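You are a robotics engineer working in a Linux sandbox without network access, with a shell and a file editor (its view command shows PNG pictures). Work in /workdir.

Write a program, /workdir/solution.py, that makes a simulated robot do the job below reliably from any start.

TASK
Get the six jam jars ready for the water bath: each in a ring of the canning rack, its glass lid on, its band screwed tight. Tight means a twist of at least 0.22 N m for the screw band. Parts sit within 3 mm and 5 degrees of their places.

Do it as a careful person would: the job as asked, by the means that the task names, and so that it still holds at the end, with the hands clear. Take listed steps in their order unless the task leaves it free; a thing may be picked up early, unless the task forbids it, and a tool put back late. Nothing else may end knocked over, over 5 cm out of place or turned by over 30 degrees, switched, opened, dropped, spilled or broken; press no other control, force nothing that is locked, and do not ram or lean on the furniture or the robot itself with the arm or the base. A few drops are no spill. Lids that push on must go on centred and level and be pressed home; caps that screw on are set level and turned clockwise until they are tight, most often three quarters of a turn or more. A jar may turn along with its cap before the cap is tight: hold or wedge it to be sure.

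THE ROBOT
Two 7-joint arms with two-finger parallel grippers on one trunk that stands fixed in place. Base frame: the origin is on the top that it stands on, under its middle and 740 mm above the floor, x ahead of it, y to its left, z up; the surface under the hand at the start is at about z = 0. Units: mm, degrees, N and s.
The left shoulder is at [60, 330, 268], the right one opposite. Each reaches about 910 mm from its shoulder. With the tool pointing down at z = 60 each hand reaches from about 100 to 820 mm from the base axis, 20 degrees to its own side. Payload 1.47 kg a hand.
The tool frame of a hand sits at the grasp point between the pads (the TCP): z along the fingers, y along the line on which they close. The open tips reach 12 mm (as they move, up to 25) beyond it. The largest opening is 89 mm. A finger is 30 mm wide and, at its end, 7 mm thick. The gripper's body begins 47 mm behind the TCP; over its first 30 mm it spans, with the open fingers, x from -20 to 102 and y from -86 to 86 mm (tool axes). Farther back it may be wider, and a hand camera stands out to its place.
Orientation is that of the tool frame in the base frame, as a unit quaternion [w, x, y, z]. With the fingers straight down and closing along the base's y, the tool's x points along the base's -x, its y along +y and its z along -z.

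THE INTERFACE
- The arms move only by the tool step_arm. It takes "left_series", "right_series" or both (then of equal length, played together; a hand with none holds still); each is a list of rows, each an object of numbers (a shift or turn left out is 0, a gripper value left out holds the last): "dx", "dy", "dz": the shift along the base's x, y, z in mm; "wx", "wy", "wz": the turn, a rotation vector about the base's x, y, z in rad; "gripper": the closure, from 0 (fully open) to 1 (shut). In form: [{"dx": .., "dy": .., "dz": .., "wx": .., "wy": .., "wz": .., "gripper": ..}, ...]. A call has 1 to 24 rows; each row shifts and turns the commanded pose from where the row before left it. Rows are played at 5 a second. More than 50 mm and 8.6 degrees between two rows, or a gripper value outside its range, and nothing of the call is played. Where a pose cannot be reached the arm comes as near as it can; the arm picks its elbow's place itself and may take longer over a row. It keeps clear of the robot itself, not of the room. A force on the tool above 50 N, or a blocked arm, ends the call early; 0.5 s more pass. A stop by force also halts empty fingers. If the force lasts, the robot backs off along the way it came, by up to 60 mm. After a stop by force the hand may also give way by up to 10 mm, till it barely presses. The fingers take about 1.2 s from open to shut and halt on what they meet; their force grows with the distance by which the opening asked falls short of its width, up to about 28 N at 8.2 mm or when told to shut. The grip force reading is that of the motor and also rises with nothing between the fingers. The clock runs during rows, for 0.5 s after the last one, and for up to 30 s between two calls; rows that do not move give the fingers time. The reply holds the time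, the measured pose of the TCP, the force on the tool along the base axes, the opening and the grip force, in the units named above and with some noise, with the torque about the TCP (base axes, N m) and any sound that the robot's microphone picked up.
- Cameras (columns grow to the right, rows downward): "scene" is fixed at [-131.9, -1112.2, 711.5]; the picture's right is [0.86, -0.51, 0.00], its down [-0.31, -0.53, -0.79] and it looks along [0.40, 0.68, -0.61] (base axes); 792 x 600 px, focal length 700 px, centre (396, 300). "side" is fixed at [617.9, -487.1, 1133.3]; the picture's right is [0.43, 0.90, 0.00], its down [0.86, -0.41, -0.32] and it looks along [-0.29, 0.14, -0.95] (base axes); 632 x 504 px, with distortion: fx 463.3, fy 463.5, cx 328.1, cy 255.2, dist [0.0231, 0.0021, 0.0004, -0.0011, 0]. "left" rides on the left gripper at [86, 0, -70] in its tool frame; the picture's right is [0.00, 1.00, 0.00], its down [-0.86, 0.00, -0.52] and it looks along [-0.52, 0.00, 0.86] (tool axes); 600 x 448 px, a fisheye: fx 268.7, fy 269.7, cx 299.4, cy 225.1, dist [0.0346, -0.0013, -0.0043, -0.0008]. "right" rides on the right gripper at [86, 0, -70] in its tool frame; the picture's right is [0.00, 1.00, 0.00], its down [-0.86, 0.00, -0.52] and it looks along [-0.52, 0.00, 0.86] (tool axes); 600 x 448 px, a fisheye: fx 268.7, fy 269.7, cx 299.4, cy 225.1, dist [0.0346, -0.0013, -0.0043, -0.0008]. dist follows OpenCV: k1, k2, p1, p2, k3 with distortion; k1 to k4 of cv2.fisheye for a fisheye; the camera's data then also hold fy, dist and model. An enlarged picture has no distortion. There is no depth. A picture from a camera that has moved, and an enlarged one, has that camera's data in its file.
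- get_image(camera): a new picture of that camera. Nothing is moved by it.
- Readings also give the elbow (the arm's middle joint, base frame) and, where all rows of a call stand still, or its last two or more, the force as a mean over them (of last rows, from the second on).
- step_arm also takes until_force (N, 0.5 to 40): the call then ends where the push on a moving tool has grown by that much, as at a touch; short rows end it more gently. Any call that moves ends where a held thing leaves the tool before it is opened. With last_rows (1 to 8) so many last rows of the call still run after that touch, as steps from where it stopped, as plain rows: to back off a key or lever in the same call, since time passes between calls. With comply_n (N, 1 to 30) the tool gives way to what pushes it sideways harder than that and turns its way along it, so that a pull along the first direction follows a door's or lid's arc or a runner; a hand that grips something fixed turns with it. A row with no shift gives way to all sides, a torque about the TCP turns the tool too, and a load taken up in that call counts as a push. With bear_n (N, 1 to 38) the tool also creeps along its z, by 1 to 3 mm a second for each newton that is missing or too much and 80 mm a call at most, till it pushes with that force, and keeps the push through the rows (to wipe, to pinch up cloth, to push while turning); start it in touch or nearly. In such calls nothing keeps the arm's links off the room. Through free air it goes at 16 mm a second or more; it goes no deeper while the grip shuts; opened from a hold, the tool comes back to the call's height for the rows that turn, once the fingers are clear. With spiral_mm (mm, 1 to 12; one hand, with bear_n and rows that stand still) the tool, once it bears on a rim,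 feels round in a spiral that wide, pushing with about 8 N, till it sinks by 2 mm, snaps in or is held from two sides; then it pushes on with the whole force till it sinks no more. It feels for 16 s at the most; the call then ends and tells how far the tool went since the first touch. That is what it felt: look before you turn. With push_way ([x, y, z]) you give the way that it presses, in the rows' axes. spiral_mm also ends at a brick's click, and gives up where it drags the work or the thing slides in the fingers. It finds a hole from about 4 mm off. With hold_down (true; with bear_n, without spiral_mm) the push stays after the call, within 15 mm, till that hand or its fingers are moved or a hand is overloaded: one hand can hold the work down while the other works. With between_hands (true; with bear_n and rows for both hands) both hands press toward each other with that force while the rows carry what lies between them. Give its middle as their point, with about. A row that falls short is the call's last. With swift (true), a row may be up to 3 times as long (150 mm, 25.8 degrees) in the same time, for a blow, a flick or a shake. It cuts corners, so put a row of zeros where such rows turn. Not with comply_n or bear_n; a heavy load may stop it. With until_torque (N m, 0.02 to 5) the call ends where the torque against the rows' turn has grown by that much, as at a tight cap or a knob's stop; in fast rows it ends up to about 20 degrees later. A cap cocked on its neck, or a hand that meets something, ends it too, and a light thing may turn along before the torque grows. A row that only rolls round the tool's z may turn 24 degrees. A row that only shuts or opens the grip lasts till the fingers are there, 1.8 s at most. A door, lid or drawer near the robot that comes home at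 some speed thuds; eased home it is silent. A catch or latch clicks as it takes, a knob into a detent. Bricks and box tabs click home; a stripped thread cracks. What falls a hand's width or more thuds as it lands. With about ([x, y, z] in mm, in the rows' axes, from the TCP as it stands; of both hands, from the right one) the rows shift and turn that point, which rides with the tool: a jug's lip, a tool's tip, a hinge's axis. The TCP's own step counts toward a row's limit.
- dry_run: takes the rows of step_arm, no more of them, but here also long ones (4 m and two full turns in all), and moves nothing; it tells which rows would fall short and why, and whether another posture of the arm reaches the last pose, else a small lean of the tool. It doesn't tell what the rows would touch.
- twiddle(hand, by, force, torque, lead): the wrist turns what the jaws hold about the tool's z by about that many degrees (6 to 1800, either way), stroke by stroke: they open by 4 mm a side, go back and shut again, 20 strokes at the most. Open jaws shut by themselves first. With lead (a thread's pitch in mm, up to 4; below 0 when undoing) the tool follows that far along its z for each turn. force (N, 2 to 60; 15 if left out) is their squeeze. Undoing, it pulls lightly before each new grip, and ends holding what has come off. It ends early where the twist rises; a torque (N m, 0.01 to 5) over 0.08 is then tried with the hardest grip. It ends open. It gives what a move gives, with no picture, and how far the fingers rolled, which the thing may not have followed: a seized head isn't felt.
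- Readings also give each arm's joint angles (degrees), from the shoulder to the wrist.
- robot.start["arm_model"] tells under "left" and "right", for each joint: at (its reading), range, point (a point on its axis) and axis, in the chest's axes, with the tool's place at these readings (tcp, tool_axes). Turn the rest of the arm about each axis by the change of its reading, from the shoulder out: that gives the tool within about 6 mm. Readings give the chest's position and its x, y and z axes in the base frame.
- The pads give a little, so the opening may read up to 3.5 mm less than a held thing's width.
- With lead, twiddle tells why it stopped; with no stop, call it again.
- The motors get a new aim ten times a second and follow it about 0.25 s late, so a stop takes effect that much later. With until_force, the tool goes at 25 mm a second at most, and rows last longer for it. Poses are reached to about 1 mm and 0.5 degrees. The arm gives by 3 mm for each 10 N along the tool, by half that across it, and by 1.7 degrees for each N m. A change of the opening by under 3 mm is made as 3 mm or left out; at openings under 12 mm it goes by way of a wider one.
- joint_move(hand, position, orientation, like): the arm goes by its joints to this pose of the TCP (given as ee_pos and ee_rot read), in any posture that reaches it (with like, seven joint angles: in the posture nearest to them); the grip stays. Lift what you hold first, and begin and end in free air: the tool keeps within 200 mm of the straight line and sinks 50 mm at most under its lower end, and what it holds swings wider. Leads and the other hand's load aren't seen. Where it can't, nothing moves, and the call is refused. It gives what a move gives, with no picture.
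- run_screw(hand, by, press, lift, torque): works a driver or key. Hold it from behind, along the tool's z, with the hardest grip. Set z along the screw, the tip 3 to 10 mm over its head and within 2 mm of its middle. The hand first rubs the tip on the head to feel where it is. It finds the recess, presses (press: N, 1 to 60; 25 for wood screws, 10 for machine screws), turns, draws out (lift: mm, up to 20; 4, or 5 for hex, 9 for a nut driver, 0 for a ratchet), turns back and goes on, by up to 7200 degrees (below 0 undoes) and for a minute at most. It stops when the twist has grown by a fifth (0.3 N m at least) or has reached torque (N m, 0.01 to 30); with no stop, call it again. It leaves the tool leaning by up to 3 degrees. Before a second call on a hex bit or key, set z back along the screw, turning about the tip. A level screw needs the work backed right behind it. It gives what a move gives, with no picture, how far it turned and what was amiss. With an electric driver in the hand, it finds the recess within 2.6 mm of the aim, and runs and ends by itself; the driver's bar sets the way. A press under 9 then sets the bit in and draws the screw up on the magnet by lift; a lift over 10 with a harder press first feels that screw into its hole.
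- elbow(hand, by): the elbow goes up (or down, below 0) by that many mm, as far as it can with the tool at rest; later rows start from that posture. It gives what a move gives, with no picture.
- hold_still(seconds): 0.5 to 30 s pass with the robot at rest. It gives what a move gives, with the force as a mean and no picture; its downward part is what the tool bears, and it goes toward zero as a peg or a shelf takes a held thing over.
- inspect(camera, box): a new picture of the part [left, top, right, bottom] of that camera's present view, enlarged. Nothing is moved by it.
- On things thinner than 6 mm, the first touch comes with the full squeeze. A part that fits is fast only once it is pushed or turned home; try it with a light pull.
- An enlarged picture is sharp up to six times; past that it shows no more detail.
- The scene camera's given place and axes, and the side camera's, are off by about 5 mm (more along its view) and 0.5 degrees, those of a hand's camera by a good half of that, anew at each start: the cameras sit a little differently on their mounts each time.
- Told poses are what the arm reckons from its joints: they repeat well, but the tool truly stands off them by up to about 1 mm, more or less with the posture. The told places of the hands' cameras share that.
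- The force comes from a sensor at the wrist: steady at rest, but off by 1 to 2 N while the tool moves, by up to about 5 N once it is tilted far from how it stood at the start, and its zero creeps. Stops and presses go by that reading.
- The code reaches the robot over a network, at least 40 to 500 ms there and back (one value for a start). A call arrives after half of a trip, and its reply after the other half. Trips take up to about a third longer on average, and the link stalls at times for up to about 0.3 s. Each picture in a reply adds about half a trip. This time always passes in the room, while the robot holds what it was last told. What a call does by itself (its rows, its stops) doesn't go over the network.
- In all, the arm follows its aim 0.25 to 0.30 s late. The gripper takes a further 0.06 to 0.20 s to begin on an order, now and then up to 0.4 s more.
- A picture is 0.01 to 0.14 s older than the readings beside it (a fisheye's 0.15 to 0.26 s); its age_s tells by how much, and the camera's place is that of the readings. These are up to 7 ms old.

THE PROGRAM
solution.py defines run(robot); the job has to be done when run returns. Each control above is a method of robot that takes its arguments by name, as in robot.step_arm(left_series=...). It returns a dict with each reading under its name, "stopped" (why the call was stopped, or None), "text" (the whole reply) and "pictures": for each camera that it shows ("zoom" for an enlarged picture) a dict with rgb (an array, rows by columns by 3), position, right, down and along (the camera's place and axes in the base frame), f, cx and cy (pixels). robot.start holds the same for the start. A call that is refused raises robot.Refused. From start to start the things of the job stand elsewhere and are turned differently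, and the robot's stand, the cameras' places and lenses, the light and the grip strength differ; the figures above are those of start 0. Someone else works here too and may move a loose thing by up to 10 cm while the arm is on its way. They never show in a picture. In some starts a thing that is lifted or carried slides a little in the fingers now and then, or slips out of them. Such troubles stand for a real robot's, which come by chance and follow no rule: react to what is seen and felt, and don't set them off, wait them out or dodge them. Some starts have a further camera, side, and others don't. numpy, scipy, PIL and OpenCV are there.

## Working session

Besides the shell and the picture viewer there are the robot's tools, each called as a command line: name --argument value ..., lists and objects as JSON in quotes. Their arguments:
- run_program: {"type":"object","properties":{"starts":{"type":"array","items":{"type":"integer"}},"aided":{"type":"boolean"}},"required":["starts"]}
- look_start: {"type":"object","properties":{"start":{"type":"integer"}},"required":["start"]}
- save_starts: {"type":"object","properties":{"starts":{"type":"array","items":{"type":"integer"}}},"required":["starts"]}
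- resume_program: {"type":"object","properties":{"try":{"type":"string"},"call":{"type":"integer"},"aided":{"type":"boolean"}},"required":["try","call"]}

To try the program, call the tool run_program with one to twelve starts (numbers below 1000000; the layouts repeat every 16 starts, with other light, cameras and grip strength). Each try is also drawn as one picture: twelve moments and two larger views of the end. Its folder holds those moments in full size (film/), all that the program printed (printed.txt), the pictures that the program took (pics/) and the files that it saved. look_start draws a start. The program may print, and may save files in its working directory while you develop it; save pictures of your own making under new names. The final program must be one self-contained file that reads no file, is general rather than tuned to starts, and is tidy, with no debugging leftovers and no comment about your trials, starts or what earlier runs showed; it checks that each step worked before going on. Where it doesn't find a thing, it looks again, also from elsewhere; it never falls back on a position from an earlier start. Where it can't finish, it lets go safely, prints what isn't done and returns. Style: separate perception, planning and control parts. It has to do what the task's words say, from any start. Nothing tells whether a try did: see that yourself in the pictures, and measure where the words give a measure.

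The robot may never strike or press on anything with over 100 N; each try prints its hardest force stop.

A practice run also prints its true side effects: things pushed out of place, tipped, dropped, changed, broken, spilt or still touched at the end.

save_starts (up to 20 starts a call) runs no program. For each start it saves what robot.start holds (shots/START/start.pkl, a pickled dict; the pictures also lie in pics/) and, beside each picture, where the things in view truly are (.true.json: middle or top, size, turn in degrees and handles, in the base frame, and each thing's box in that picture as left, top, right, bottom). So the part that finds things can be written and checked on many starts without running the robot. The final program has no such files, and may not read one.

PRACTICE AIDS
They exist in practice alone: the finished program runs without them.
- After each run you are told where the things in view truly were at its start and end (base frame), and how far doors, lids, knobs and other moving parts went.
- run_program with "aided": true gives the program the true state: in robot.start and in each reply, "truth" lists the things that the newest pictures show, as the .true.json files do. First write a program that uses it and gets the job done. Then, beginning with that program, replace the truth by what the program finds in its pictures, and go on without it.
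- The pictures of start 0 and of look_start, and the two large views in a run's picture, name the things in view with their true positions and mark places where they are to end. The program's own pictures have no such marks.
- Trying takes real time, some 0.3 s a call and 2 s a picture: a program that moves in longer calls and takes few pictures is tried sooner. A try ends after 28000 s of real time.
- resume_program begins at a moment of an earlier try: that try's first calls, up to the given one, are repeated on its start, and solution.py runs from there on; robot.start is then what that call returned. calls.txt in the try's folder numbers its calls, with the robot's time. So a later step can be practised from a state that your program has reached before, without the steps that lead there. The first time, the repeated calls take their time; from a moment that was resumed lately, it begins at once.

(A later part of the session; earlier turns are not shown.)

run_program --starts '[5,12,3,10,8,1]' --aided true

```text
start 5: the program ran to its end; ended at 1808 s after 1133 calls; force stops 0; side effects: none; picture: runs/019_start5/film.png
truly, at the start (base frame, mm): canning rack middle [374.0, 10.0, 35.0], turned -84.0 degrees; red jam jar middle [167.0, 6.0, 40.0], turned 165.0 degrees; glass lid middle [206.0, 406.0, 7.0], turned -32.0 degrees; red jam jar middle [127.0, 149.0, 40.0], turned 125.0 degrees; glass lid middle [209.0, 235.0, 7.0], turned -7.0 degrees; red jam jar middle [354.0, 312.0, 40.0], turned -59.0 degrees; glass lid middle [356.0, 418.0, 7.0], turned -54.0 degrees; red jam jar middle [381.0, 214.0, 40.0], turned -166.0 degrees; glass lid middle [150.0, -112.0, 7.0], turned -175.0 degrees; red jam jar middle [456.0, 341.0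, 40.0], turned -71.0 degrees; glass lid middle [235.0, -213.0, 7.0], turned 70.0 degrees; red jam jar middle [577.0, 335.0, 40.0], turned -154.0 degrees; glass lid middle [358.0, -421.0, 7.0], turned 103.0 degrees; screw band middle [330.0, -190.0, 11.0], turned -89.0 degrees; screw band middle [469.0, -186.0, 11.0], turned 86.0 degrees; screw band middle [123.0, -215.0, 11.0], turned -9.0 degrees
truly, at the end (base frame, mm): canning rack middle [374.0, 10.0, 35.0], turned -84.0 degrees; red jam jar middle [383.0, -69.0, 48.0], turned 153.0 degrees; glass lid middle [438.0, 58.0, 89.0], turned -174.0 degrees; red jam jar middle [448.0, -21.0, 48.0], turned -129.0 degrees; glass lid middle [366.0, 89.0, 89.0], turned 48.0 degrees; red jam jar middle [438.0, 58.0, 48.0], turned 130.0 degrees; glass lid middle [300.0, 42.0, 89.0], turned 26.0 degrees; red jam jar middle [366.0, 89.0, 48.0], turned 105.0 degrees; glass lid middle [448.0, -21.0, 88.0], turned -132.0 degrees; red jam jar middle [300.0, 42.0, 48.0], turned 31.0 degrees; glass lid middle [310.0, -38.0, 89.0], turned 60.0 degrees; red jam jar middle [309.0, -38.0, 48.0], turned 152.0 degrees; glass lid middle [383.0, -70.0, 89.0], turned -178.0 degrees; screw band middle [300.0, 42.0, 87.0], turned -161.0 degrees; screw band middle [448.0, -21.0, 87.0], turned -112.0 degrees; screw band middle [438.0, 58.0, 87.0], turned -9.0 degrees
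[239 423s] SETBACK the lid slipped out of the hand
[434 712s] SETBACK the band does not go home in ring 5
[585 940s] SETBACK the fingers met something on their way round the band
[613 985s] SETBACK the fingers met something on their way round the band
[641 1034s] SETBACK the fingers met something on their way round the band
[1133 1808s] end [4, 2, 4, 4, 4, 4] real 2450

start 12: the program ran to its end; ended at 1387 s after 862 calls; force stops 0; side effects: jr band3 is still touched; picture: runs/019_start12/film.png
truly, at the start (base frame, mm): canning rack middle [326.0, -287.0, 35.0], turned -91.0 degrees; red jam jar middle [334.0, -108.0, 40.0], turned 140.0 degrees; glass lid middle [196.0, -113.0, 7.0], turned -69.0 degrees; red jam jar middle [305.0, -8.0, 40.0], turned -69.0 degrees; glass lid middle [92.0, -22.0, 7.0], turned -99.0 degrees; red jam jar middle [497.0, 65.0, 40.0], turned -16.0 degrees; glass lid middle [209.0, 5.0, 7.0], turned -92.0 degrees; red jam jar middle [448.0, -87.0, 40.0], turned -8.0 degrees; glass lid middle [95.0, -197.0, 7.0], turned -100.0 degrees; red jam jar middle [345.0, 143.0, 40.0], turned 100.0 degrees; glass lid middle [121.0, -431.0, 7.0], turned -9.0 degrees; red jam jar middle [398.0, 1.0, 40.0], turned -70.0 degrees; glass lid middle [88.0, -657.0, 7.0], turned 134.0 degrees; screw band middle [234.0, -477.0, 11.0], turned -63.0 degrees; screw band middle [311.0, -565.0, 11.0], turned 175.0 degrees; screw band middle [266.0, -667.0, 11.0], turned 163.0 degrees
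truly, at the end (base frame, mm): canning rack middle [325.0, -286.0, 35.0], turned -90.0 degrees; red jam jar middle [257.0, -245.0, 48.0], turned -126.0 degrees; glass lid middle [326.0, -206.0, 89.0], turned -52.0 degrees; red jam jar middle [393.0, -247.0, 48.0], turned -61.0 degrees; glass lid middle [256.0, -245.0, 89.0], turned 80.0 degrees; red jam jar middle [393.0, -327.0, 48.0], turned -98.0 degrees; glass lid middle [394.0, -247.0, 89.0], turned -128.0 degrees; red jam jar middle [326.0, -206.0, 48.0], turned 134.0 degrees; glass lid middle [254.0, -325.0, 269.0], turned -121.0 degrees; red jam jar middle [253.0, -325.0, 229.0], turned -165.0 degrees; glass lid middle [326.0, -367.0, 89.0], turned 43.0 degrees; red jam jar middle [326.0, -367.0, 48.0], turned -152.0 degrees; glass lid middle [393.0, -327.0, 89.0], turned 149.0 degrees; screw band middle [393.0, -327.0, 93.0], turned -23.0 degrees; screw band middle [257.0, -245.0, 87.0], turned -173.0 degrees; screw band middle [326.0, -206.0, 87.0], turned 63.0 degrees
Traceback (most recent call last):
  File "solution.py", line 1023, in hover
    return self.travel(arm, xy, [(pose.shifted(HOVER), pose) for _, pose in ranked])
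           ~~~~~~~~~~~^^^^^^^^^^^^^^^^^^^^^^^^^^^^^^^^^^^^^^^^^^^^^^^^^^^^^^^^^^^^^^
  File "solution.py", line 1018, in travel
    raise Setback(f"the {arm.hand} hand finds no free way")
<run_path>.Setback: the right hand finds no free way
[862 1381s] SETBACK the right hand finds no free way
[862 1381s] end [4, 4, 4, 3, 3, 3] real 2095

start 3: the program ran to its end; ended at 2019 s after 1085 calls; force stops 0; side effects: jr band1 is still touched; picture: runs/019_start3/film.png
truly, at the start (base frame, mm): canning rack middle [362.0, 103.0, 35.0], turned -91.0 degrees; red jam jar middle [350.0, 292.0, 40.0], turned 160.0 degrees; glass lid middle [238.0, 356.0, 7.0], turned 162.0 degrees; red jam jar middle [161.0, 450.0, 40.0], turned -132.0 degrees; glass lid middle [533.0, 436.0, 7.0], turned 43.0 degrees; red jam jar middle [296.0, 449.0, 40.0], turned -6.0 degrees; glass lid middle [123.0, 163.0, 7.0], turned -103.0 degrees; red jam jar middle [480.0, 274.0, 40.0], turned -94.0 degrees; glass lid middle [215.0, -78.0, 7.0], turned 169.0 degrees; red jam jar middle [430.0, 402.0, 40.0], turned 180.0 degrees; glass lid middle [146.0, -164.0, 7.0], turned 98.0 degrees; red jam jar middle [378.0, 493.0, 40.0], turned 166.0 degrees; glass lid middle [348.0, -284.0, 7.0], turned 7.0 degrees; screw band middle [156.0, 37.0, 11.0], turned 87.0 degrees; screw band middle [479.0, -89.0, 11.0], turned -111.0 degrees; screw band middle [355.0, -76.0, 11.0], turned -98.0 degrees
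truly, at the end (base frame, mm): canning rack middle [362.0, 103.0, 35.0], turned -91.0 degrees; red jam jar middle [363.0, 183.0, 48.0], turned 98.0 degrees; glass lid middle [431.0, 62.0, 274.0], turned 95.0 degrees; red jam jar middle [360.0, 22.0, 48.0], turned 137.0 degrees; glass lid middle [432.0, 142.0, 88.0], turned -68.0 degrees; red jam jar middle [432.0, 142.0, 48.0], turned -103.0 degrees; glass lid middle [293.0, 142.0, 89.0], turned -156.0 degrees; red jam jar middle [292.0, 64.0, 48.0], turned 87.0 degrees; glass lid middle [364.0, 183.0, 89.0], turned 180.0 degrees; red jam jar middle [293.0, 143.0, 48.0], turned 86.0 degrees; glass lid middle [361.0, 22.0, 88.0], turned -8.0 degrees; red jam jar middle [432.0, 62.0, 234.0], turned 101.0 degrees; glass lid middle [292.0, 63.0, 88.0], turned 71.0 degrees; screw band middle [432.0, 142.0, 87.0], turned -82.0 degrees; screw band middle [431.0, 62.0, 273.0], turned -25.0 degrees; screw band middle [363.0, 183.0, 87.0], turned 124.0 degrees
Traceback (most recent call last):
  File "solution.py", line 1023, in hover
    return self.travel(arm, xy, [(pose.shifted(HOVER), pose) for _, pose in ranked])
           ~~~~~~~~~~~^^^^^^^^^^^^^^^^^^^^^^^^^^^^^^^^^^^^^^^^^^^^^^^^^^^^^^^^^^^^^^
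  File "solution.py", line 1018, in travel
    raise Setback(f"the {arm.hand} hand finds no free way")
<run_path>.Setback: the left hand finds no free way
[1085 2006s] SETBACK the left hand finds no free way
[1085 2006s] end [4, 4, 4, 4, 4, 3] real 2942

start 10: the program ran to its end; ended at 2055 s after 1086 calls; force stops 0; side effects: none; picture: runs/019_start10/film.png
truly, at the start (base frame, mm): canning rack middle [416.0, 81.0, 35.0], turned 179.0 degrees; red jam jar middle [291.0, 398.0, 40.0], turned 51.0 degrees; glass lid middle [393.0, 401.0, 7.0], turned -170.0 degrees; red jam jar middle [139.0, 488.0, 40.0], turned 139.0 degrees; glass lid middle [122.0, 183.0, 7.0], turned -73.0 degrees; red jam jar middle [528.0, 475.0, 40.0], turned -119.0 degrees; glass lid middle [249.0, 284.0, 7.0], turned 152.0 degrees; red jam jar middle [550.0, 384.0, 40.0], turned -167.0 degrees; glass lid middle [213.0, -295.0, 7.0], turned 165.0 degrees; red jam jar middle [463.0, 296.0, 40.0], turned -92.0 degrees; glass lid middle [233.0, 54.0, 7.0], turned 163.0 degrees; red jam jar middle [265.0, 514.0, 40.0], turned -168.0 degrees; glass lid middle [424.0, -215.0, 7.0], turned -115.0 degrees; screw band middle [95.0, 54.0, 11.0], turned -179.0 degrees; screw band middle [101.0, -108.0, 11.0], turned -111.0 degrees; screw band middle [216.0, -114.0, 11.0], turned 96.0 degrees
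truly, at the end (base frame, mm): canning rack middle [416.0, 81.0, 35.0], turned 179.0 degrees; red jam jar middle [379.0, 151.0, 48.0], turned -63.0 degrees; glass lid middle [336.0, 81.0, 89.0], turned -108.0 degrees; red jam jar middle [456.0, 11.0, 48.0], turned -69.0 degrees; glass lid middle [497.0, 80.0, 89.0], turned 113.0 degrees; red jam jar middle [376.0, 12.0, 48.0], turned 162.0 degrees; glass lid middle [458.0, 151.0, 88.0], turned 82.0 degrees; red jam jar middle [497.0, 80.0, 48.0], turned -137.0 degrees; glass lid middle [456.0, 11.0, 89.0], turned 19.0 degrees; red jam jar middle [458.0, 150.0, 48.0], turned 57.0 degrees; glass lid middle [378.0, 151.0, 88.0], turned -174.0 degrees; red jam jar middle [336.0, 81.0, 48.0], turned -119.0 degrees; glass lid middle [376.0, 12.0, 89.0], turned -145.0 degrees; screw band middle [458.0, 150.0, 87.0], turned -133.0 degrees; screw band middle [497.0, 80.0, 87.0], turned -141.0 degrees; screw band middle [379.0, 151.0, 87.0], turned 31.0 degrees
[1086 2054s] end [4, 4, 4, 4, 4, 4] real 2856

start 8: the program ran to its end; ended at 1736 s after 1005 calls; force stops 0; side effects: none; picture: runs/019_start8/film.png
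truly, at the start (base frame, mm): canning rack middle [357.0, -481.0, 35.0], turned -90.0 degrees; red jam jar middle [178.0, -244.0, 40.0], turned -47.0 degrees; glass lid middle [283.0, -310.0, 7.0], turned -49.0 degrees; red jam jar middle [541.0, -103.0, 40.0], turned -4.0 degrees; glass lid middle [144.0, -121.0, 7.0], turned 109.0 degrees; red jam jar middle [294.0, -103.0, 40.0], turned 162.0 degrees; glass lid middle [434.0, -86.0, 7.0], turned 38.0 degrees; red jam jar middle [422.0, -295.0, 40.0], turned 88.0 degrees; glass lid middle [145.0, -524.0, 7.0], turned 1.0 degrees; red jam jar middle [368.0, -197.0, 40.0], turned -177.0 degrees; glass lid middle [342.0, -839.0, 7.0], turned 139.0 degrees; red jam jar middle [534.0, -197.0, 40.0], turned -83.0 degrees; glass lid middle [130.0, -614.0, 7.0], turned -60.0 degrees; screw band middle [326.0, -655.0, 11.0], turned -110.0 degrees; screw band middle [428.0, -754.0, 11.0], turned -1.0 degrees; screw band middle [60.0, -766.0, 11.0], turned -117.0 degrees
truly, at the end (base frame, mm): canning rack middle [356.0, -481.0, 35.0], turned -90.0 degrees; red jam jar middle [286.0, -441.0, 48.0], turned -10.0 degrees; glass lid middle [285.0, -441.0, 89.0], turned -40.0 degrees; red jam jar middle [356.0, -400.0, 48.0], turned 26.0 degrees; glass lid middle [288.0, -521.0, 88.0], turned 154.0 degrees; red jam jar middle [425.0, -440.0, 48.0], turned -162.0 degrees; glass lid middle [427.0, -521.0, 89.0], turned -1.0 degrees; red jam jar middle [357.0, -561.0, 48.0], turned 12.0 degrees; glass lid middle [425.0, -439.0, 89.0], turned 99.0 degrees; red jam jar middle [289.0, -521.0, 48.0], turned 102.0 degrees; glass lid middle [356.0, -561.0, 89.0], turned 178.0 degrees; red jam jar middle [426.0, -520.0, 48.0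], turned -175.0 degrees; glass lid middle [357.0, -401.0, 89.0], turned -57.0 degrees; screw band middle [425.0, -440.0, 87.0], turned -172.0 degrees; screw band middle [356.0, -400.0, 87.0], turned 177.0 degrees; screw band middle [289.0, -521.0, 87.0], turned -56.0 degrees
[325 586s] SETBACK the fingers met something on their way round the band
[1005 1736s] end [4, 4, 4, 4, 4, 4] real 2594

start 1: the program ran to its end; ended at 1589 s after 1053 calls; force stops 0; side effects: none; picture: runs/019_start1/film.png
truly, at the start (base frame, mm): canning rack middle [375.0, -87.0, 35.0], turned -83.0 degrees; red jam jar middle [356.0, 107.0, 40.0], turned -92.0 degrees; glass lid middle [131.0, -113.0, 7.0], turned -25.0 degrees; red jam jar middle [252.0, 98.0, 40.0], turned -59.0 degrees; glass lid middle [238.0, 365.0, 7.0], turned 2.0 degrees; red jam jar middle [142.0, 14.0, 40.0], turned 47.0 degrees; glass lid middle [71.0, 156.0, 7.0], turned 177.0 degrees; red jam jar middle [461.0, 107.0, 40.0], turned -90.0 degrees; glass lid middle [428.0, -435.0, 7.0], turned 4.0 degrees; red jam jar middle [309.0, 207.0, 40.0], turned -8.0 degrees; glass lid middle [185.0, -548.0, 7.0], turned 134.0 degrees; red jam jar middle [440.0, 197.0, 40.0], turned 36.0 degrees; glass lid middle [569.0, -365.0, 7.0], turned 47.0 degrees; screw band middle [236.0, -434.0, 11.0], turned -139.0 degrees; screw band middle [185.0, -271.0, 11.0], turned 117.0 degrees; screw band middle [288.0, -558.0, 11.0], turned -150.0 degrees
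truly, at the end (base frame, mm): canning rack middle [375.0, -86.0, 35.0], turned -84.0 degrees; red jam jar middle [311.0, -134.0, 48.0], turned 117.0 degrees; glass lid middle [440.0, -38.0, 89.0], turned 45.0 degrees; red jam jar middle [449.0, -117.0, 48.0], turned 6.0 degrees; glass lid middle [302.0, -52.0, 88.0], turned -4.0 degrees; red jam jar middle [383.0, -165.0, 48.0], turned 54.0 degrees; glass lid middle [365.0, -6.0, 89.0], turned -88.0 degrees; red jam jar middle [364.0, -6.0, 48.0], turned -93.0 degrees; glass lid middle [449.0, -116.0, 88.0], turned 111.0 degrees; red jam jar middle [440.0, -38.0, 48.0], turned -64.0 degrees; glass lid middle [382.0, -165.0, 89.0], turned -121.0 degrees; red jam jar middle [302.0, -52.0, 48.0], turned 99.0 degrees; glass lid middle [311.0, -134.0, 89.0], turned -47.0 degrees; screw band middle [311.0, -134.0, 87.0], turned -103.0 degrees; screw band middle [449.0, -117.0, 87.0], turned -8.0 degrees; screw band middle [302.0, -52.0, 87.0], turned -134.0 degrees
[1053 1589s] end [4, 4, 4, 4, 4, 4] real 2438
```

```bash
cd /workdir && ls runs | tail -30 && wc -l dev/src/*.py && cat dev/src/a_head.py dev/src/d_bench.py dev/src/e_plan.py
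```

```text
011_start1
011_start10
011_start11
011_start2
011_start3
011_start4
011_start5
011_start6
011_start7
011_start8
011_start9
012_start10
013_start0
013_start10
013_start5
014_start10
014_start12
014_start5
015_start5
016_start12
016_start3
016_start5
017_start3
018_start3
019_start1
019_start10
019_start12
019_start3
019_start5
019_start8
  217 dev/src/a_head.py
  249 dev/src/b_view.py
  116 dev/src/c_parts.py
   68 dev/src/d_bench.py
  132 dev/src/e_plan.py
  163 dev/src/f_arm.py
  523 dev/src/g_job.py
   48 dev/src/z_dev.py
 1516 total
"""Get six jam jars ready for the water bath.

The jars go into the rings of the rack, then the lids go on, then the bands are
run down their threads. A jar spins in its ring long before its band is tight,
so at last one hand lifts each jar by its band, the other holds the glass, and
the band is twisted tight before the jar goes back into its ring.

Units: mm, degrees, N and N m, in the robot's base frame.
"""
import copy
import itertools
from dataclasses import dataclass, field, replace
from functools import cached_property

import cv2
import numpy as np
from scipy import ndimage
from scipy.optimize import linear_sum_assignment
from scipy.spatial.transform import Rotation

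# ---------------------------------------------------------------------------
# The things and their measures
# ---------------------------------------------------------------------------


ALL, NEAR, FAR = 0, 1, -1   # the side of a circle on which it shows as an edge, from above


@dataclass(frozen=True)
class Look:
    """The edges by which a round part shows. Heights count from its foot."""
    hue: tuple          # weights of red, green and blue that make it stand out
    edges: tuple        # (radius, height, side) of circles; a hole's radius is negative
    flank: tuple = ()   # (radius, low, high) of a side that shows as two straight edges
    dark: bool = False  # whether the weights are for the logarithms of the colours


@dataclass(frozen=True)
class Kind:
    """A kind of round part."""
    name: str
    radius: float
    height: float
    top: Look           # as it shows from above
    body: Look          # and from the side
    tip_z: float        # height of the fingertips over its foot when it is gripped from above
    entry_z: float      # height of its foot over the table where it enters its place
    seat_z: float       # and once it rests there
    play: float         # how far off it may be and still enter

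    @property
    def width(self):
        return 2 * self.radius


JAM_TOP = Look((1.05, -0.95, 0.05), ((22.6, 69.5, ALL),))
JAM = Look((1.0, -1.0, 0.0), ((22.6, 69.5, FAR), (24.5, 3.2, NEAR)), (26.2, 14.0, 54.0), dark=True)
GLASS = Look((-0.9, 0.6, 0.6), ((25.85, 13.0, FAR), (25.85, 9.4, NEAR)))
BRASS = Look((0.75, 0.1, -0.45), ((28.3, 21.7, ALL), (-19.6, 21.7, ALL)))
BRASS_ON_JAR = replace(BRASS, edges=((28.3, 89.7, ALL), (-19.6, 89.7, ALL)))

JAR = Kind("jar", 29.0, 80.0, JAM_TOP, JAM, tip_z=42.0, entry_z=43.0, seat_z=8.0, play=3.5)
LID = Kind("lid", 26.0, 13.0, GLASS, GLASS, tip_z=7.5, entry_z=88.0, seat_z=82.0, play=2.0)
BAND = Kind("band", 29.5, 22.0, BRASS, BRASS, tip_z=4.5, entry_z=95.0, seat_z=82.0, play=1.2)
CLOSED_JAR = replace(JAR, name="closed jar", radius=29.5, height=90.0, tip_z=68.0,
                     top=BRASS_ON_JAR, body=BRASS_ON_JAR)
KINDS = (JAR, LID, BAND)

RING_COUNT = 6
RING_CIRCLE = 80.0      # from the rack's middle to the middle of a ring
RING_RADIUS = 31.9
HUB_RADIUS = 46.4
HOOP_RADIUS = 113.3
WIRE_Z = 41.2           # height of the rings, the hub and the upper hoop
LOW_HOOP_Z = 7.8
HANDLE_Z = 69.0         # the handles stand on the hoop, between two rings

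UP = np.array([0.0, 0.0, 1.0])


@dataclass(eq=False)
class Part:
    """A part as it was seen: the middle of its foot and its axis."""
    kind: Kind
    foot: np.ndarray
    axis: np.ndarray = field(default_factory=UP.copy)
    score: float = 0.0

    @property
    def xy(self):
        return self.foot[:2]

    @property
    def tilt(self):
        return angle_between(self.axis, UP)


@dataclass
class Pose:
    """A pose of the tool: the TCP and the tool's axes as columns."""
    position: np.ndarray
    axes: np.ndarray

    @property
    def heading(self):
        """The bearing of the camera's side of the hand."""
        return float(bearing(self.axes[:, 1])) + 90.0

    def shifted(self, shift):
        return Pose(self.position + shift, self.axes)

    def at_z(self, z):
        return Pose(at_height(self.position, z), self.axes)

    def local(self, part):
        """A part of the room, told in the tool's frame."""
        return Part(part.kind, (part.foot - self.position) @ self.axes, part.axis @ self.axes)

    def world(self, part):
        """A part told in the tool's frame, as it stands in the room."""
        return Part(part.kind, self.position + self.axes @ part.foot, self.axes @ part.axis)


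@dataclass
class Rack:
    xy: np.ndarray
    yaw: float

    def ring(self, index):
        return self.xy + RING_CIRCLE * direction(self.yaw + 60.0 * index)[:2]


# ---------------------------------------------------------------------------
# Geometry
# ---------------------------------------------------------------------------


def norm(v):
    return np.linalg.norm(v, axis=-1)


def dot(a, b):
    return (a * b).sum(-1)


def unit(v):
    return v / (norm(v)[..., None] + 1e-12)


def wrap(angle, period=360.0):
    return (angle + period / 2) % period - period / 2


def direction(angle):
    a = np.radians(angle)
    return np.stack([np.cos(a), np.sin(a), np.zeros_like(a)], -1)


def bearing(v):
    return np.degrees(np.arctan2(v[..., 1], v[..., 0]))


def angle_between(a, b):
    return float(np.degrees(np.arctan2(norm(np.cross(a, b)), a @ b)))


def at_height(xy, z):
    return np.array([xy[0], xy[1], z], float)


def turn(axis, angle):
    """Rotation matrices about an axis, for one angle or an array of them."""
    return Rotation.from_rotvec(np.multiply.outer(np.radians(angle), axis)).as_matrix()


def tool_axes(heading, lean=0.0):
    """The hand pointing down, then leaning towards its camera's side."""
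    return turn(UP, heading) @ turn(np.array([0.0, 1.0, 0.0]), lean) @ np.diag([1.0, -1.0, -1.0])


def rotation_between(old, new):
    """The rotation vector (rad) that takes one orientation to another."""
    return Rotation.from_matrix(new @ old.T).as_rotvec()


def circle(centre, radius, axis=UP, count=48):
    """Points and tangents of circles; centres and axes may be arrays."""
    centre, axis = np.broadcast_arrays(centre, axis)
    u = unit(np.cross(axis, np.where(np.abs(axis[..., 2:]) > 0.7, [1.0, 0.0, 0.0], UP)))
    u, v = u[..., None, :], np.cross(axis, u)[..., None, :]
    a = np.linspace(0, 2 * np.pi, count, endpoint=False)[:, None]
    return (centre[..., None, :] + radius * (np.cos(a) * u + np.sin(a) * v),
            np.cos(a) * v - np.sin(a) * u)


def joined(curves):
    points, tangents = zip(*curves)
    return np.concatenate(points, -2), np.concatenate(tangents, -2)


def rack_outline(rack):
    rings = [circle(at_height(rack.ring(i), WIRE_Z), RING_RADIUS) for i in range(RING_COUNT)]
    return joined(rings + [circle(at_height(rack.xy, WIRE_Z), HUB_RADIUS, count=72),
                           circle(at_height(rack.xy, WIRE_Z), HOOP_RADIUS, count=144),
                           circle(at_height(rack.xy, LOW_HOOP_Z), HOOP_RADIUS, count=72)])


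def grid(low, high, step):
    """The (x, y) of a regular grid, as an array of rows by columns by 2."""
    axes = [np.arange(a, b + step / 2, step) for a, b in zip(low, high)]
    return np.stack(np.meshgrid(*axes, indexing="ij"), -1)


def lifted(xy, z):
    return np.concatenate([xy, np.full(xy.shape[:-1] + (1,), float(z))], -1)


class Bench:
    """What the views so far have shown of the table."""

    CELL = 20.0
    CELLS = grid((20, -1000), (800, 1000), CELL)
    # Upright cylinders (x, y, radius, top): the arms' columns and the post between them.
    ROBOT = np.array([[60, 330, 64, 20], [60, -330, 64, 20], [60, 330, 48, 330],
                      [60, -330, 48, 330], [0, 0, 46, 120], [50, 0, 28, 120]], float)

    def __init__(self):
        self.rack = None
        self.loose = []
        self.bare = np.zeros(self.CELLS.shape[:2], bool)

    def update(self, view):
        """Takes in a view and gives the loose parts that it shows."""
        cells = lifted(self.CELLS, 0)
        self.bare |= view.shows_table(cells) & (view.slant(cells) < 1.6)
        found = [part for part in find_parts(view) if norm(part.xy - self.rack.xy) > HOOP_RADIUS + 10]
        self.loose = found + [old for old in self.loose if not self._is_gone(view, old)
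                              and all(norm(old.xy - new.xy) > 45 for new in found)]
        return found

    @staticmethod
    def _is_gone(view, part):
        radius, height, _ = part.kind.top.edges[0]
        top = circle(part.foot + height * part.axis, radius - 4, part.axis)[0]
        return view.shows_table(top).mean() > 0.75 and view.slant(top).max() < 1.6

    def forget(self, part):
        self.loose = [other for other in self.loose if other is not part]

    def parts(self, kind):
        return [part for part in self.loose if part.kind is kind]

    def obstacles(self, levels, apart_from=None):
        """Upright cylinders (x, y, radius, top) around everything on the table.

        levels tells how high each ring is filled; apart_from is a place whose thing is left out.
        """
        things = [[*part.xy, part.kind.radius, part.kind.height] for part in self.loose]
        things += [[*self.rack.ring(i), 30.0, top] for i, top in enumerate(levels)]
        things = np.array(things)
        frame = [[*self.rack.xy, HOOP_RADIUS + 2, WIRE_Z + 2]]
        frame += [[*self.rack.xy + 121 * direction(self.rack.yaw + angle)[:2], 8.0, HANDLE_Z]
                  for angle in range(0, 360, 6) if abs(wrap(angle, 60)) > 12]
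        clutter = self._clutter(np.vstack([things, frame, self.ROBOT]))
        if apart_from is not None:
            things = things[norm(things[:, :2] - apart_from) > 20]
        return np.vstack([things, frame, self.ROBOT, clutter])

    def free_spots(self, obstacles):
        """Places on the bare table with room for a part and the fingers round it."""
        spots = self.CELLS[self.bare & (self.CELLS[..., 0] > 100)]
        gap = norm(spots[:, None] - obstacles[:, :2]) - obstacles[:, 2]
        return spots[gap.min(-1) > 65]

    def _clutter(self, known):
        """Cylinders over all else that hides the table, taken to rise away from the robot."""
        gap = norm(self.CELLS[:, :, None] - known[:, :2]) - known[:, 2]
        covered = ndimage.binary_opening(~self.bare & (gap.min(-1) > 15), np.ones((3, 3)))
        depth = np.zeros(covered.shape)
        for row in range(1, len(depth)):
            depth[row] = (depth[row - 1] + self.CELL) * covered[row - 1]
        top = np.minimum(80 + 1.6 * depth[covered], 280)
        return np.column_stack([self.CELLS[covered], np.full_like(top, 0.75 * self.CELL), top])


# ---------------------------------------------------------------------------
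# Planning
# ---------------------------------------------------------------------------

HAND_LENGTH = 246.8     # from the wrist to the TCP, along the tool
WRIST_OFFSET = 76.0     # and across it
WRIST_RANGE = (137.0, 630.0)
MAX_ROLL = 160.0        # of the camera's side, from straight away from the shoulder
CARRY_Z = 120.0         # height of a carried part's foot
FINGER_ROOM = 14.0      # how much wider than a part the hand opens to take it
LEANS = (0, 8, 16, 24, 32)
HOVER = 125.0 * UP      # from here the camera sees a carried part and, past it, the place below


def arm_plane(shoulder, pose):
    """Distance and bearing of the hand's root from the shoulder, and the hand's roll."""
    out = (pose.position - HAND_LENGTH * pose.axes[:, 2] - shoulder)[:2]
    return np.array([norm(out), bearing(out), wrap(pose.heading - bearing(out))])


def reach_margin(shoulder, pose):
    """By how many mm (or degrees) a downward pose is within an arm's reach."""
    _, azimuth, roll = arm_plane(shoulder, pose)
    along, outward = pose.axes[:, 2], direction(azimuth)
    wrist = (pose.position - HAND_LENGTH * along
             - WRIST_OFFSET * unit(outward - along * (outward @ along)) - shoulder)
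    return min(norm(wrist) - WRIST_RANGE[0], WRIST_RANGE[1] - norm(wrist),
               wrist @ outward - 50, MAX_ROLL - abs(roll), 150 - abs(azimuth))


def hand_points(opening, held=None):
    """Points on the underside of the hand and of what it holds, in the tool's frame."""
    half, tip = opening / 2, finger_reach(opening)
    groups = [((-15, 0, 15), (half, half + 7), (tip,)),
              ((0,), (half + 13,), (tip - 10,)),
              ((-14, 14), (half + 20,), (-18,)),
              ((-14, 14), (half + 33,), (-30,)),
              ((-14, 14), (half + 47,), (-45,)),
              ((-33, 0, 33), (0, 28, 55), (-47,)),
              ((55, 75, 95, 112), (0, 22), (-57,)),
              ((-58,), (0, 20), (-78,)),
              ((-45, 45), (0, 35), (-130, -190, -250))]
    points = np.array([point for group in groups for point in itertools.product(*group)], float)
    load = [circle(held.foot, held.kind.radius, held.axis, 12)[0]] if held else []
    return np.vstack([points, points * [1, -1, 1], *load])


def clearance(pose, points, obstacles, enough=25.0):
    """The least distance from the hand's points to the obstacles."""
    world = pose.position + points @ pose.axes.T
    near = obstacles[norm(obstacles[:, :2] - pose.position[:2]) < obstacles[:, 2] + 190]
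    beside = norm(world[:, None, :2] - near[:, :2]) - near[:, 2]
    return float(np.maximum(beside, world[:, None, 2] - near[:, 3]).min(initial=enough))


def planned_hold(kind, lean=0.0):
    """How a part sits in the tool's frame when it is taken with a leaning hand."""
    axis = UP @ tool_axes(0.0, lean)
    tips = np.array([lean / 5, 0.0, finger_reach(kind.width)])
    return Part(kind, tips - kind.tip_z * axis, axis)


def holding_pose(held, foot, heading):
    """The pose in which a held part stands upright on the given foot."""
    off = np.cross(held.axis, -UP)
    axes = tool_axes(heading) @ turn(unit(off), angle_between(held.axis, -UP))
    return Pose(foot - axes @ held.foot, axes)


def ranked_poses(shoulder, present, held, foot, obstacles, placing=False):
    """(merit, pose) of the headings at which an arm can take or set down a part, best first."""
    points = hand_points(held.kind.width + (8 if placing else FINGER_ROOM))
    roll_now = arm_plane(shoulder, present)[2]
    ranked = []
    for roll in np.arange(-150.0, 151.0, 10.0):
        pose = holding_pose(held, foot, bearing(foot - shoulder) + roll)
        margin = min(25, reach_margin(shoulder, pose), reach_margin(shoulder, pose.shifted(HOVER)))
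        if margin > 0 and (room := clearance(pose, points, obstacles, 14.0)) > 2:
            ranked.append((room + margin / 5 - abs(roll - roll_now) / 60, pose))
    return sorted(ranked, key=lambda item: -item[0])


def grasps(shoulder, present, part, obstacles, leans=LEANS):
    """(merit, pose) of the ways to take a part; the hand leans only where it must."""
    ranked = []
    for lean in leans:
        held = planned_hold(part.kind, lean)
        ranked += [(merit - abs(lean) / 2, pose)
                   for merit, pose in ranked_poses(shoulder, present, held, part.foot, obstacles)]
        if any(merit > 10 - abs(lean) / 2 for merit, _ in ranked):
            break
    return sorted(ranked, key=lambda item: -item[0])


def strain(shoulder, xy):
    """How awkward it is for an arm to work at a place."""
    return (max(norm(xy - shoulder[:2]) - 400, 0) / 100) ** 2


def swing(shoulder, start, goal, z):
    """Poses at one height that lead round the shoulder from one pose to another."""
    first, last = arm_plane(shoulder, start), arm_plane(shoulder, goal)
    lean, end_lean = (turn(UP, -pose.heading) @ pose.axes for pose in (start, goal))
    change = last - first
    count = int(max(abs(change[0]) / 80, abs(change[1]) / 10, abs(change[2]) / 30)) + 1
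    poses = []
    for share in np.linspace(0, 1, min(count, 16) + 1):
        distance, azimuth, roll = first + share * change
        axes = (turn(UP, azimuth + roll)
                @ turn(rotation_between(lean, end_lean), np.degrees(share)) @ lean)
        position = shoulder + distance * direction(azimuth) + HAND_LENGTH * axes[:, 2]
        poses.append(Pose(position, axes).at_z(z))
    return poses


def route(shoulder, start, goal, points, obstacles):
    """Poses that lead up, over and down to a goal, as low as is clear; None if none do."""
    hang = max(-(points @ pose.axes[2]).min() for pose in (start, goal))
    lowest = max(CARRY_Z + hang, min(start.position[2], goal.position[2]))
    for z in np.arange(lowest, lowest + 200, 20):
        poses = swing(shoulder, start, goal, z)
        if all(clearance(pose, points, obstacles) > (10 if 0 < i < len(poses) - 1 else 0)
               for i, pose in enumerate(poses)):
            return poses + [goal]
    return None


def side_pose(side, position):
    """A level hand that points across the robot, with its camera below."""
    return Pose(position, tool_axes(90.0 * side, 90.0))
```

```bash
cd /workdir && cat dev/src/f_arm.py dev/src/z_dev.py dev/build.py dev/ed.py dev/ld.py
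```

```text
# ---------------------------------------------------------------------------
# Control
# ---------------------------------------------------------------------------

FULL_OPENING = 88.8
MAX_ROWS = 24


class Setback(Exception):
    """A step did not work out."""


class Moved(Setback):
    """A part is elsewhere than planned, and all else is in order."""


def row(shift=(0, 0, 0), rotation=(0, 0, 0)):
    return dict(zip(("dx", "dy", "dz", "wx", "wy", "wz"), map(float, (*shift, *rotation))))


def rows_through(poses, step=45.0, degrees=8.4):
    """Rows that lead from the first pose through the others."""
    rows = []
    for old, new in itertools.pairwise(poses):
        shift, rotation = new.position - old.position, rotation_between(old.axes, new.axes)
        count = int(np.ceil(max(norm(shift) / step, np.degrees(norm(rotation)) / degrees, 1e-9)))
        rows += [row(shift / count, rotation / count) for _ in range(count)]
    return rows


class Link:
    """The robot with its newest readings."""

    def __init__(self, robot):
        self.robot, self.readings = robot, robot.start

    def call(self, control, **arguments):
        """Works a control that moves or waits, and tells why it stopped early, if it did."""
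        try:
            self.readings = getattr(self.robot, control)(**arguments)
        except self.robot.Refused as refusal:
            raise Setback(f"{control} was refused: {refusal}") from refusal
        return self.readings["stopped"]


class Arm:
    def __init__(self, link, hand):
        self.link, self.hand = link, hand
        self.side = 1 if hand == "left" else -1
        start = link.robot.start
        self.shoulder = np.add(start["chest position"], [60.0, 330.0 * self.side, 0.0])
        self.mount = np.zeros(6)
        self.table_colour = None
        self.held = None        # the part in the hand, in the tool's frame
        self.station = None     # name of the place where the arm waits
        self.aim = self.pose.position   # where the rows so far have sent the TCP

    def _reading(self, name):
        return np.array(self.link.readings[f"{self.hand}_{name}"], float)

    @property
    def pose(self):
        w, x, y, z = self._reading("ee_rot")
        return Pose(self._reading("ee_pos"), Rotation.from_quat([x, y, z, w]).as_matrix())

    @property
    def opening(self):
        return float(self._reading("width"))

    def settle(self):
        """Waits till the arm is at rest and gives the force and the moment on the tool."""
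        self.link.call("hold_still", seconds=0.5)
        return self._reading("ft_force"), self._reading("moment")

    def look(self):
        self.settle()
        picture = self.link.robot.get_image(camera=self.hand)["pictures"][self.hand]
        keep(self, picture)  #D
        return View(picture, self.pose, self.opening, self.mount, self.table_colour)

    def play(self, rows, **options):
        """Plays any number of rows and tells why they stopped early, if they did."""
        self.station = None
        for first in range(0, len(rows), MAX_ROWS):
            series = {f"{self.hand}_series": rows[first:first + MAX_ROWS]}
            stopped = self.link.call("step_arm", **series, **options)
            if "out of reach" in self.link.readings["text"] and first + MAX_ROWS < len(rows):
                return "out of reach"
            if stopped:
                if "changed by" not in stopped: note("   stop:", stopped[:75], self.pose.position, len(rows))  #D
                if self.held and "left the tool" in stopped:
                    raise Setback(f"the {self.held.kind.name} slipped out of the hand")
                return stopped
        return None

    def follow(self, poses, step, **options):
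        """Plays rows through some poses.

        The hand lands a little beside each aim, so rows count from the aim, not from the hand.
        """
        off = self.pose.position - self.aim
        start = Pose(self.aim + off * (0.3 if norm(off) < 1.2 else 1.0), self.pose.axes)
        stopped = self.play(rows_through([start, *poses], step), **options)
        self.aim = self.pose.position if stopped else poses[-1].position
        return stopped

    def can_follow(self, poses):
        for step in (40, 80, 160, np.inf):
            rows = rows_through([self.pose, *poses], step, degrees=np.inf)
            if len(rows) <= MAX_ROWS:
                break
        reply = self.link.robot.dry_run(**{f"{self.hand}_series": rows})
        if "fall short" in reply["text"]: note("   dry:", reply["text"][:200])  #D
        return "fall short" not in reply["text"]

    def move(self, *poses):
        stopped = self.follow(poses, 30.0 if self.held else 45.0)
        if stopped or norm(self.pose.position - poses[-1].position) > 8:
            note([l for l in self.link.readings["text"].split("\n") if "out of reach" in l], joints(self))  #D
            raise Setback(f"the {self.hand} hand did not get there: {stopped or 'out of reach'}")

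    def touch(self, pose, force, step):
        """Goes gently to a pose, or till it meets something, and gives the way left."""
        self.follow([pose], step, until_force=force)
        return float(norm(self.pose.position - pose.position))

    def roll(self, angle, step=23.0, **options):
        """Turns the hand about its own axis; clockwise from behind is positive."""
        count = int(abs(angle) / step) + 1
        rotation = self.pose.axes[:, 2] * np.radians(angle / count)
        return self.play([row(rotation=rotation)] * count, **options)

    def set_opening(self, width):
        if abs(self.opening - width) > 2:
            self.play([{"gripper": float(np.clip(1 - width / FULL_OPENING, 0, 1))}])

    def grip(self, width):
        """Shuts the hand and tells whether it met a thing of that width."""
        self.set_opening(0.0)
        return self.grips(width)

    def grips(self, width):
        return self._reading("finger_force") > 5 and -4.0 < self.opening - width < 3.5

    def raise_elbow(self):
        """Turning the hand makes the elbow drift sideways; this brings it back on top."""
        sideways = direction(arm_plane(self.shoulder, self.pose)[1] + 90)
        for _ in range(3):
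            if abs((self._reading("elbow") - self.shoulder) @ sideways) > 90:
                self.link.call("elbow", hand=self.hand, by=300)

    def go_by_joints(self, pose, posture):
        x, y, z, w = Rotation.from_matrix(pose.axes).as_quat().tolist()
        if stopped := self.link.call("joint_move", hand=self.hand, position=pose.position.tolist(),
                                     orientation=[w, x, y, z], like=list(posture)):
            raise Setback(f"the {self.hand} arm was stopped: {stopped}")

    def outward_pose(self, distance, azimuth, roll, z):
        """A downward pose; its angles count towards the arm's own side of the robot."""
        position = self.shoulder + distance * direction(self.side * azimuth)
        return Pose(at_height(position, z), tool_axes(self.side * (azimuth + roll)))




# ------------------------------- dev only ----------------------------------
import os, pickle, time, traceback
np.set_printoptions(precision=1, suppress=True, linewidth=200, sign=' ')
class _Counted:
    def __init__(s, robot, n=0): s._r, s.n, s.clock = robot, n, 0
    def __getattr__(s, k):
        v = getattr(s._r, k)
        if k in ('start', 'Refused'): return v
        def f(**kw):
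            s.n += 1
            r = v(**kw); s.clock = r.get('clock', s.clock); s.truth = r.get('truth')
            return r
        return f
_LOG = []
def note(*a):
    _LOG.append(' '.join(map(str, ('[%d %.0fs]' % (_R.n, _R.clock), *a))))
    with open('log.txt', 'a') as f: f.write(_LOG[-1] + '\n')
def joints(arm): return arm._reading('joint angles').round().astype(int).tolist()
def note_bench(job):
    for k in (*KINDS, CLOSED_JAR): note(k.name, len(job.bench.parts(k)), [p.xy.round().astype(int).tolist() for p in job.bench.parts(k)])
def note_truth():
    for t in _R.truth or []:
        if t.get('tilt', 0) > 3 or (t['foot_top_z'][0] > 1 and not any(abs(t['foot_top_z'][0] - z) < 1.5 for z in {'red': (8,), 'gla': (82,), 'scr': (76, 78, 80, 82)}.get(t['name'][:3], ()))): note('ODD', t['name'], t['centre'], 'tilt', t.get('tilt'), t['foot_top_z'])
def _p(p): return p and (p.kind.name, p.foot, p.axis)
def _u(t): return t and Part({k.name: k for k in (*KINDS, CLOSED_JAR)}[t[0]], t[1], t[2])
def keep(arm, picture):
    pickle.dump(dict(cam={k: v for k, v in picture.items() if k != 'rgb'}, pose=(arm.pose.position, arm.pose.axes), opening=arm.opening, mount=arm.mount, held=_p(arm.held), hand=arm.hand, table=arm.table_colour, truth=_R.truth), open('v%03d.pkl' % _R.n, 'wb'))
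def checkpoint(job):
    b = job.bench
    pickle.dump(dict(n=_R.n, stages=job.stages, rack=(b.rack.xy, b.rack.yaw), loose=[_p(p) for p in b.loose], bare=b.bare, arms=[(a.mount, _p(a.held), a.station, a.table_colour) for a in job.arms]), open('ck%d.pkl' % _R.n, 'wb'))
def run(robot):
    global _R
    _R = _Counted(robot); t = time.time()
    job = Job(_R)
    if '_CK' in globals() and robot.start['clock'] > 1:
        import base64, zlib
        c = pickle.loads(zlib.decompress(base64.b64decode(_CK))); b = job.bench
        _R.n = c['n']; job.stages = c['stages']; b.rack = Rack(*c['rack']); b.loose = [_u(p) for p in c['loose']]; b.bare = c['bare']
        for a, (m, h, s, tc) in zip(job.arms, c['arms']): a.mount, a.held, a.station, a.table_colour = m, _u(h), s, tc
        job.surveys = 1; job.begin = lambda: None
    try:
        (globals().get('experiment') or Job.run)(job)
    except Exception:
        traceback.print_exc(limit=-2)
    note('end', job.stages, 'real %.0f' % (time.time() - t))
    print(*[l[:130] for l in _LOG if 'SETBACK' in l or 'ODD' in l or 'MOVED' in l or l is _LOG[-1]], sep='\n')
"""build.py [final] [runs/x/ckN.pkl] [experiment.py]"""
import glob,sys,base64,zlib
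final='final' in sys.argv
s=''.join(open(f).read() for f in sorted(glob.glob('/workdir/dev/src/[a-%s]*.py'%('y' if final else 'z'))))
if final: s=''.join(l for l in s.splitlines(True) if not l.rstrip().endswith('#D'))
for a in sys.argv[1:]:
    if a.endswith('.pkl'): s+='\n_CK = %r\n'%base64.b64encode(zlib.compress(open(a,'rb').read()))
    if a.endswith('.py'): s+='\n'+open(a).read()
compile(s,'solution.py','exec'); open('/workdir/solution.py','w').write(s); print(s.count('\n'),'lines')
def sub(f,*pairs):
    s=open('/workdir/dev/src/'+f).read()
    for a,b in zip(pairs[::2],pairs[1::2]):
        assert s.count(a)==1,(f,a,s.count(a)); s=s.replace(a,b)
    open('/workdir/dev/src/'+f,'w').write(s)
def span(f,a,b,new):
    s=open('/workdir/dev/src/'+f).read(); i=s.index(a); j=s.index(b,i) if b else len(s); open('/workdir/dev/src/'+f,'w').write(s[:i]+new+s[j:])
"""loads the solution parts + saved pictures for offline tests"""
import glob,json,sys,re,time
import numpy as np,cv2
for _f in sorted(glob.glob('/workdir/dev/src/[a-y]*.py')): exec(compile(open(_f).read(),_f,'exec'),globals())
np.set_printoptions(precision=2,suppress=True,linewidth=170)
_s,_c=0.5186,0.8550
_CT=np.array([[0,1,0],[-_c,0,-_s],[-_s,0,_c]]).T
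def view(base,opening=88.8,mount=np.zeros(6)):
    d=json.load(open(base+'.json')); d['rgb']=cv2.imread(base+'.png')[...,::-1].copy()
    A=np.array([d['right'],d['down'],d['along']]).T; T=A@_CT.T
    return View(d,Pose(np.array(d['position'])-T@[87.2,0,-70.5],T),opening,mount)
def save(f,im): cv2.imwrite(f,np.ascontiguousarray(im[...,::-1]).astype(np.uint8) if im.ndim==3 else im)
import pickle,os
KN={k.name:k for k in (*KINDS,CLOSED_JAR)}
NM={'red jam jar':JAR,'glass lid':LID,'screw band':BAND}
def rview(run,n):
    D=f'/workdir/runs/{run}/'; d=pickle.load(open(D+'v%03d.pkl'%n,'rb')); c=dict(d['cam']); c['rgb']=cv2.imread(_pic(D,n))[...,::-1].copy()
    v=View(c,Pose(*d['pose']),d['opening'],d['mount'],d.get('table')); v.held=d['held'] and Part(KN[d['held'][0]],*d['held'][1:]); v.truth=d['truth']; v.n=n; v.name=d['hand']; return v
def rviews(run): return [rview(run,int(os.path.basename(f)[1:-4])) for f in sorted(glob.glob(f'/workdir/runs/{run}/v*.pkl'),key=lambda f:int(os.path.basename(f)[1:-4]))]
def crop(v,P,half,size,pts=(),img=None,text=''):
    uv=v.project(P); k=size/(2*half); A=np.array([[k,0,size/2-k*uv[0]],[0,k,size/2-k*uv[1]]])
    t=np.ascontiguousarray(np.clip(cv2.warpAffine(v.rgb if img is None else img,A,(size,size),flags=cv2.INTER_CUBIC),0,255).astype(np.uint8))
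    for p,c in zip(pts,[(0,255,255),(255,255,0),(255,0,255)]):
        for q in v.project(p.reshape(-1,3)): cv2.circle(t,tuple((A@np.r_[q,1]).round().astype(int).tolist()),0,c,-1)
    cv2.putText(t,text,(2,12),0,.4,(0,255,255)); return t
def sheet(tiles,cols,f='/workdir/dev/m.png'):
    tiles=list(tiles); tiles+=[tiles[0]*0]*(-len(tiles)%cols); save(f,np.vstack([np.hstack(tiles[i:i+cols]) for i in range(0,len(tiles),cols)]))
def _pic(D,n):
    ns=sorted(int(os.path.basename(f)[1:-4]) for f in glob.glob(D+'v*.pkl'))
    ps=sorted((f for f in glob.glob(D+'pics/*.png') if not os.path.basename(f).startswith('000')),key=lambda f:int(os.path.basename(f).split('_')[0]))
    return ps[-len(ns):][ns.index(n)]
```

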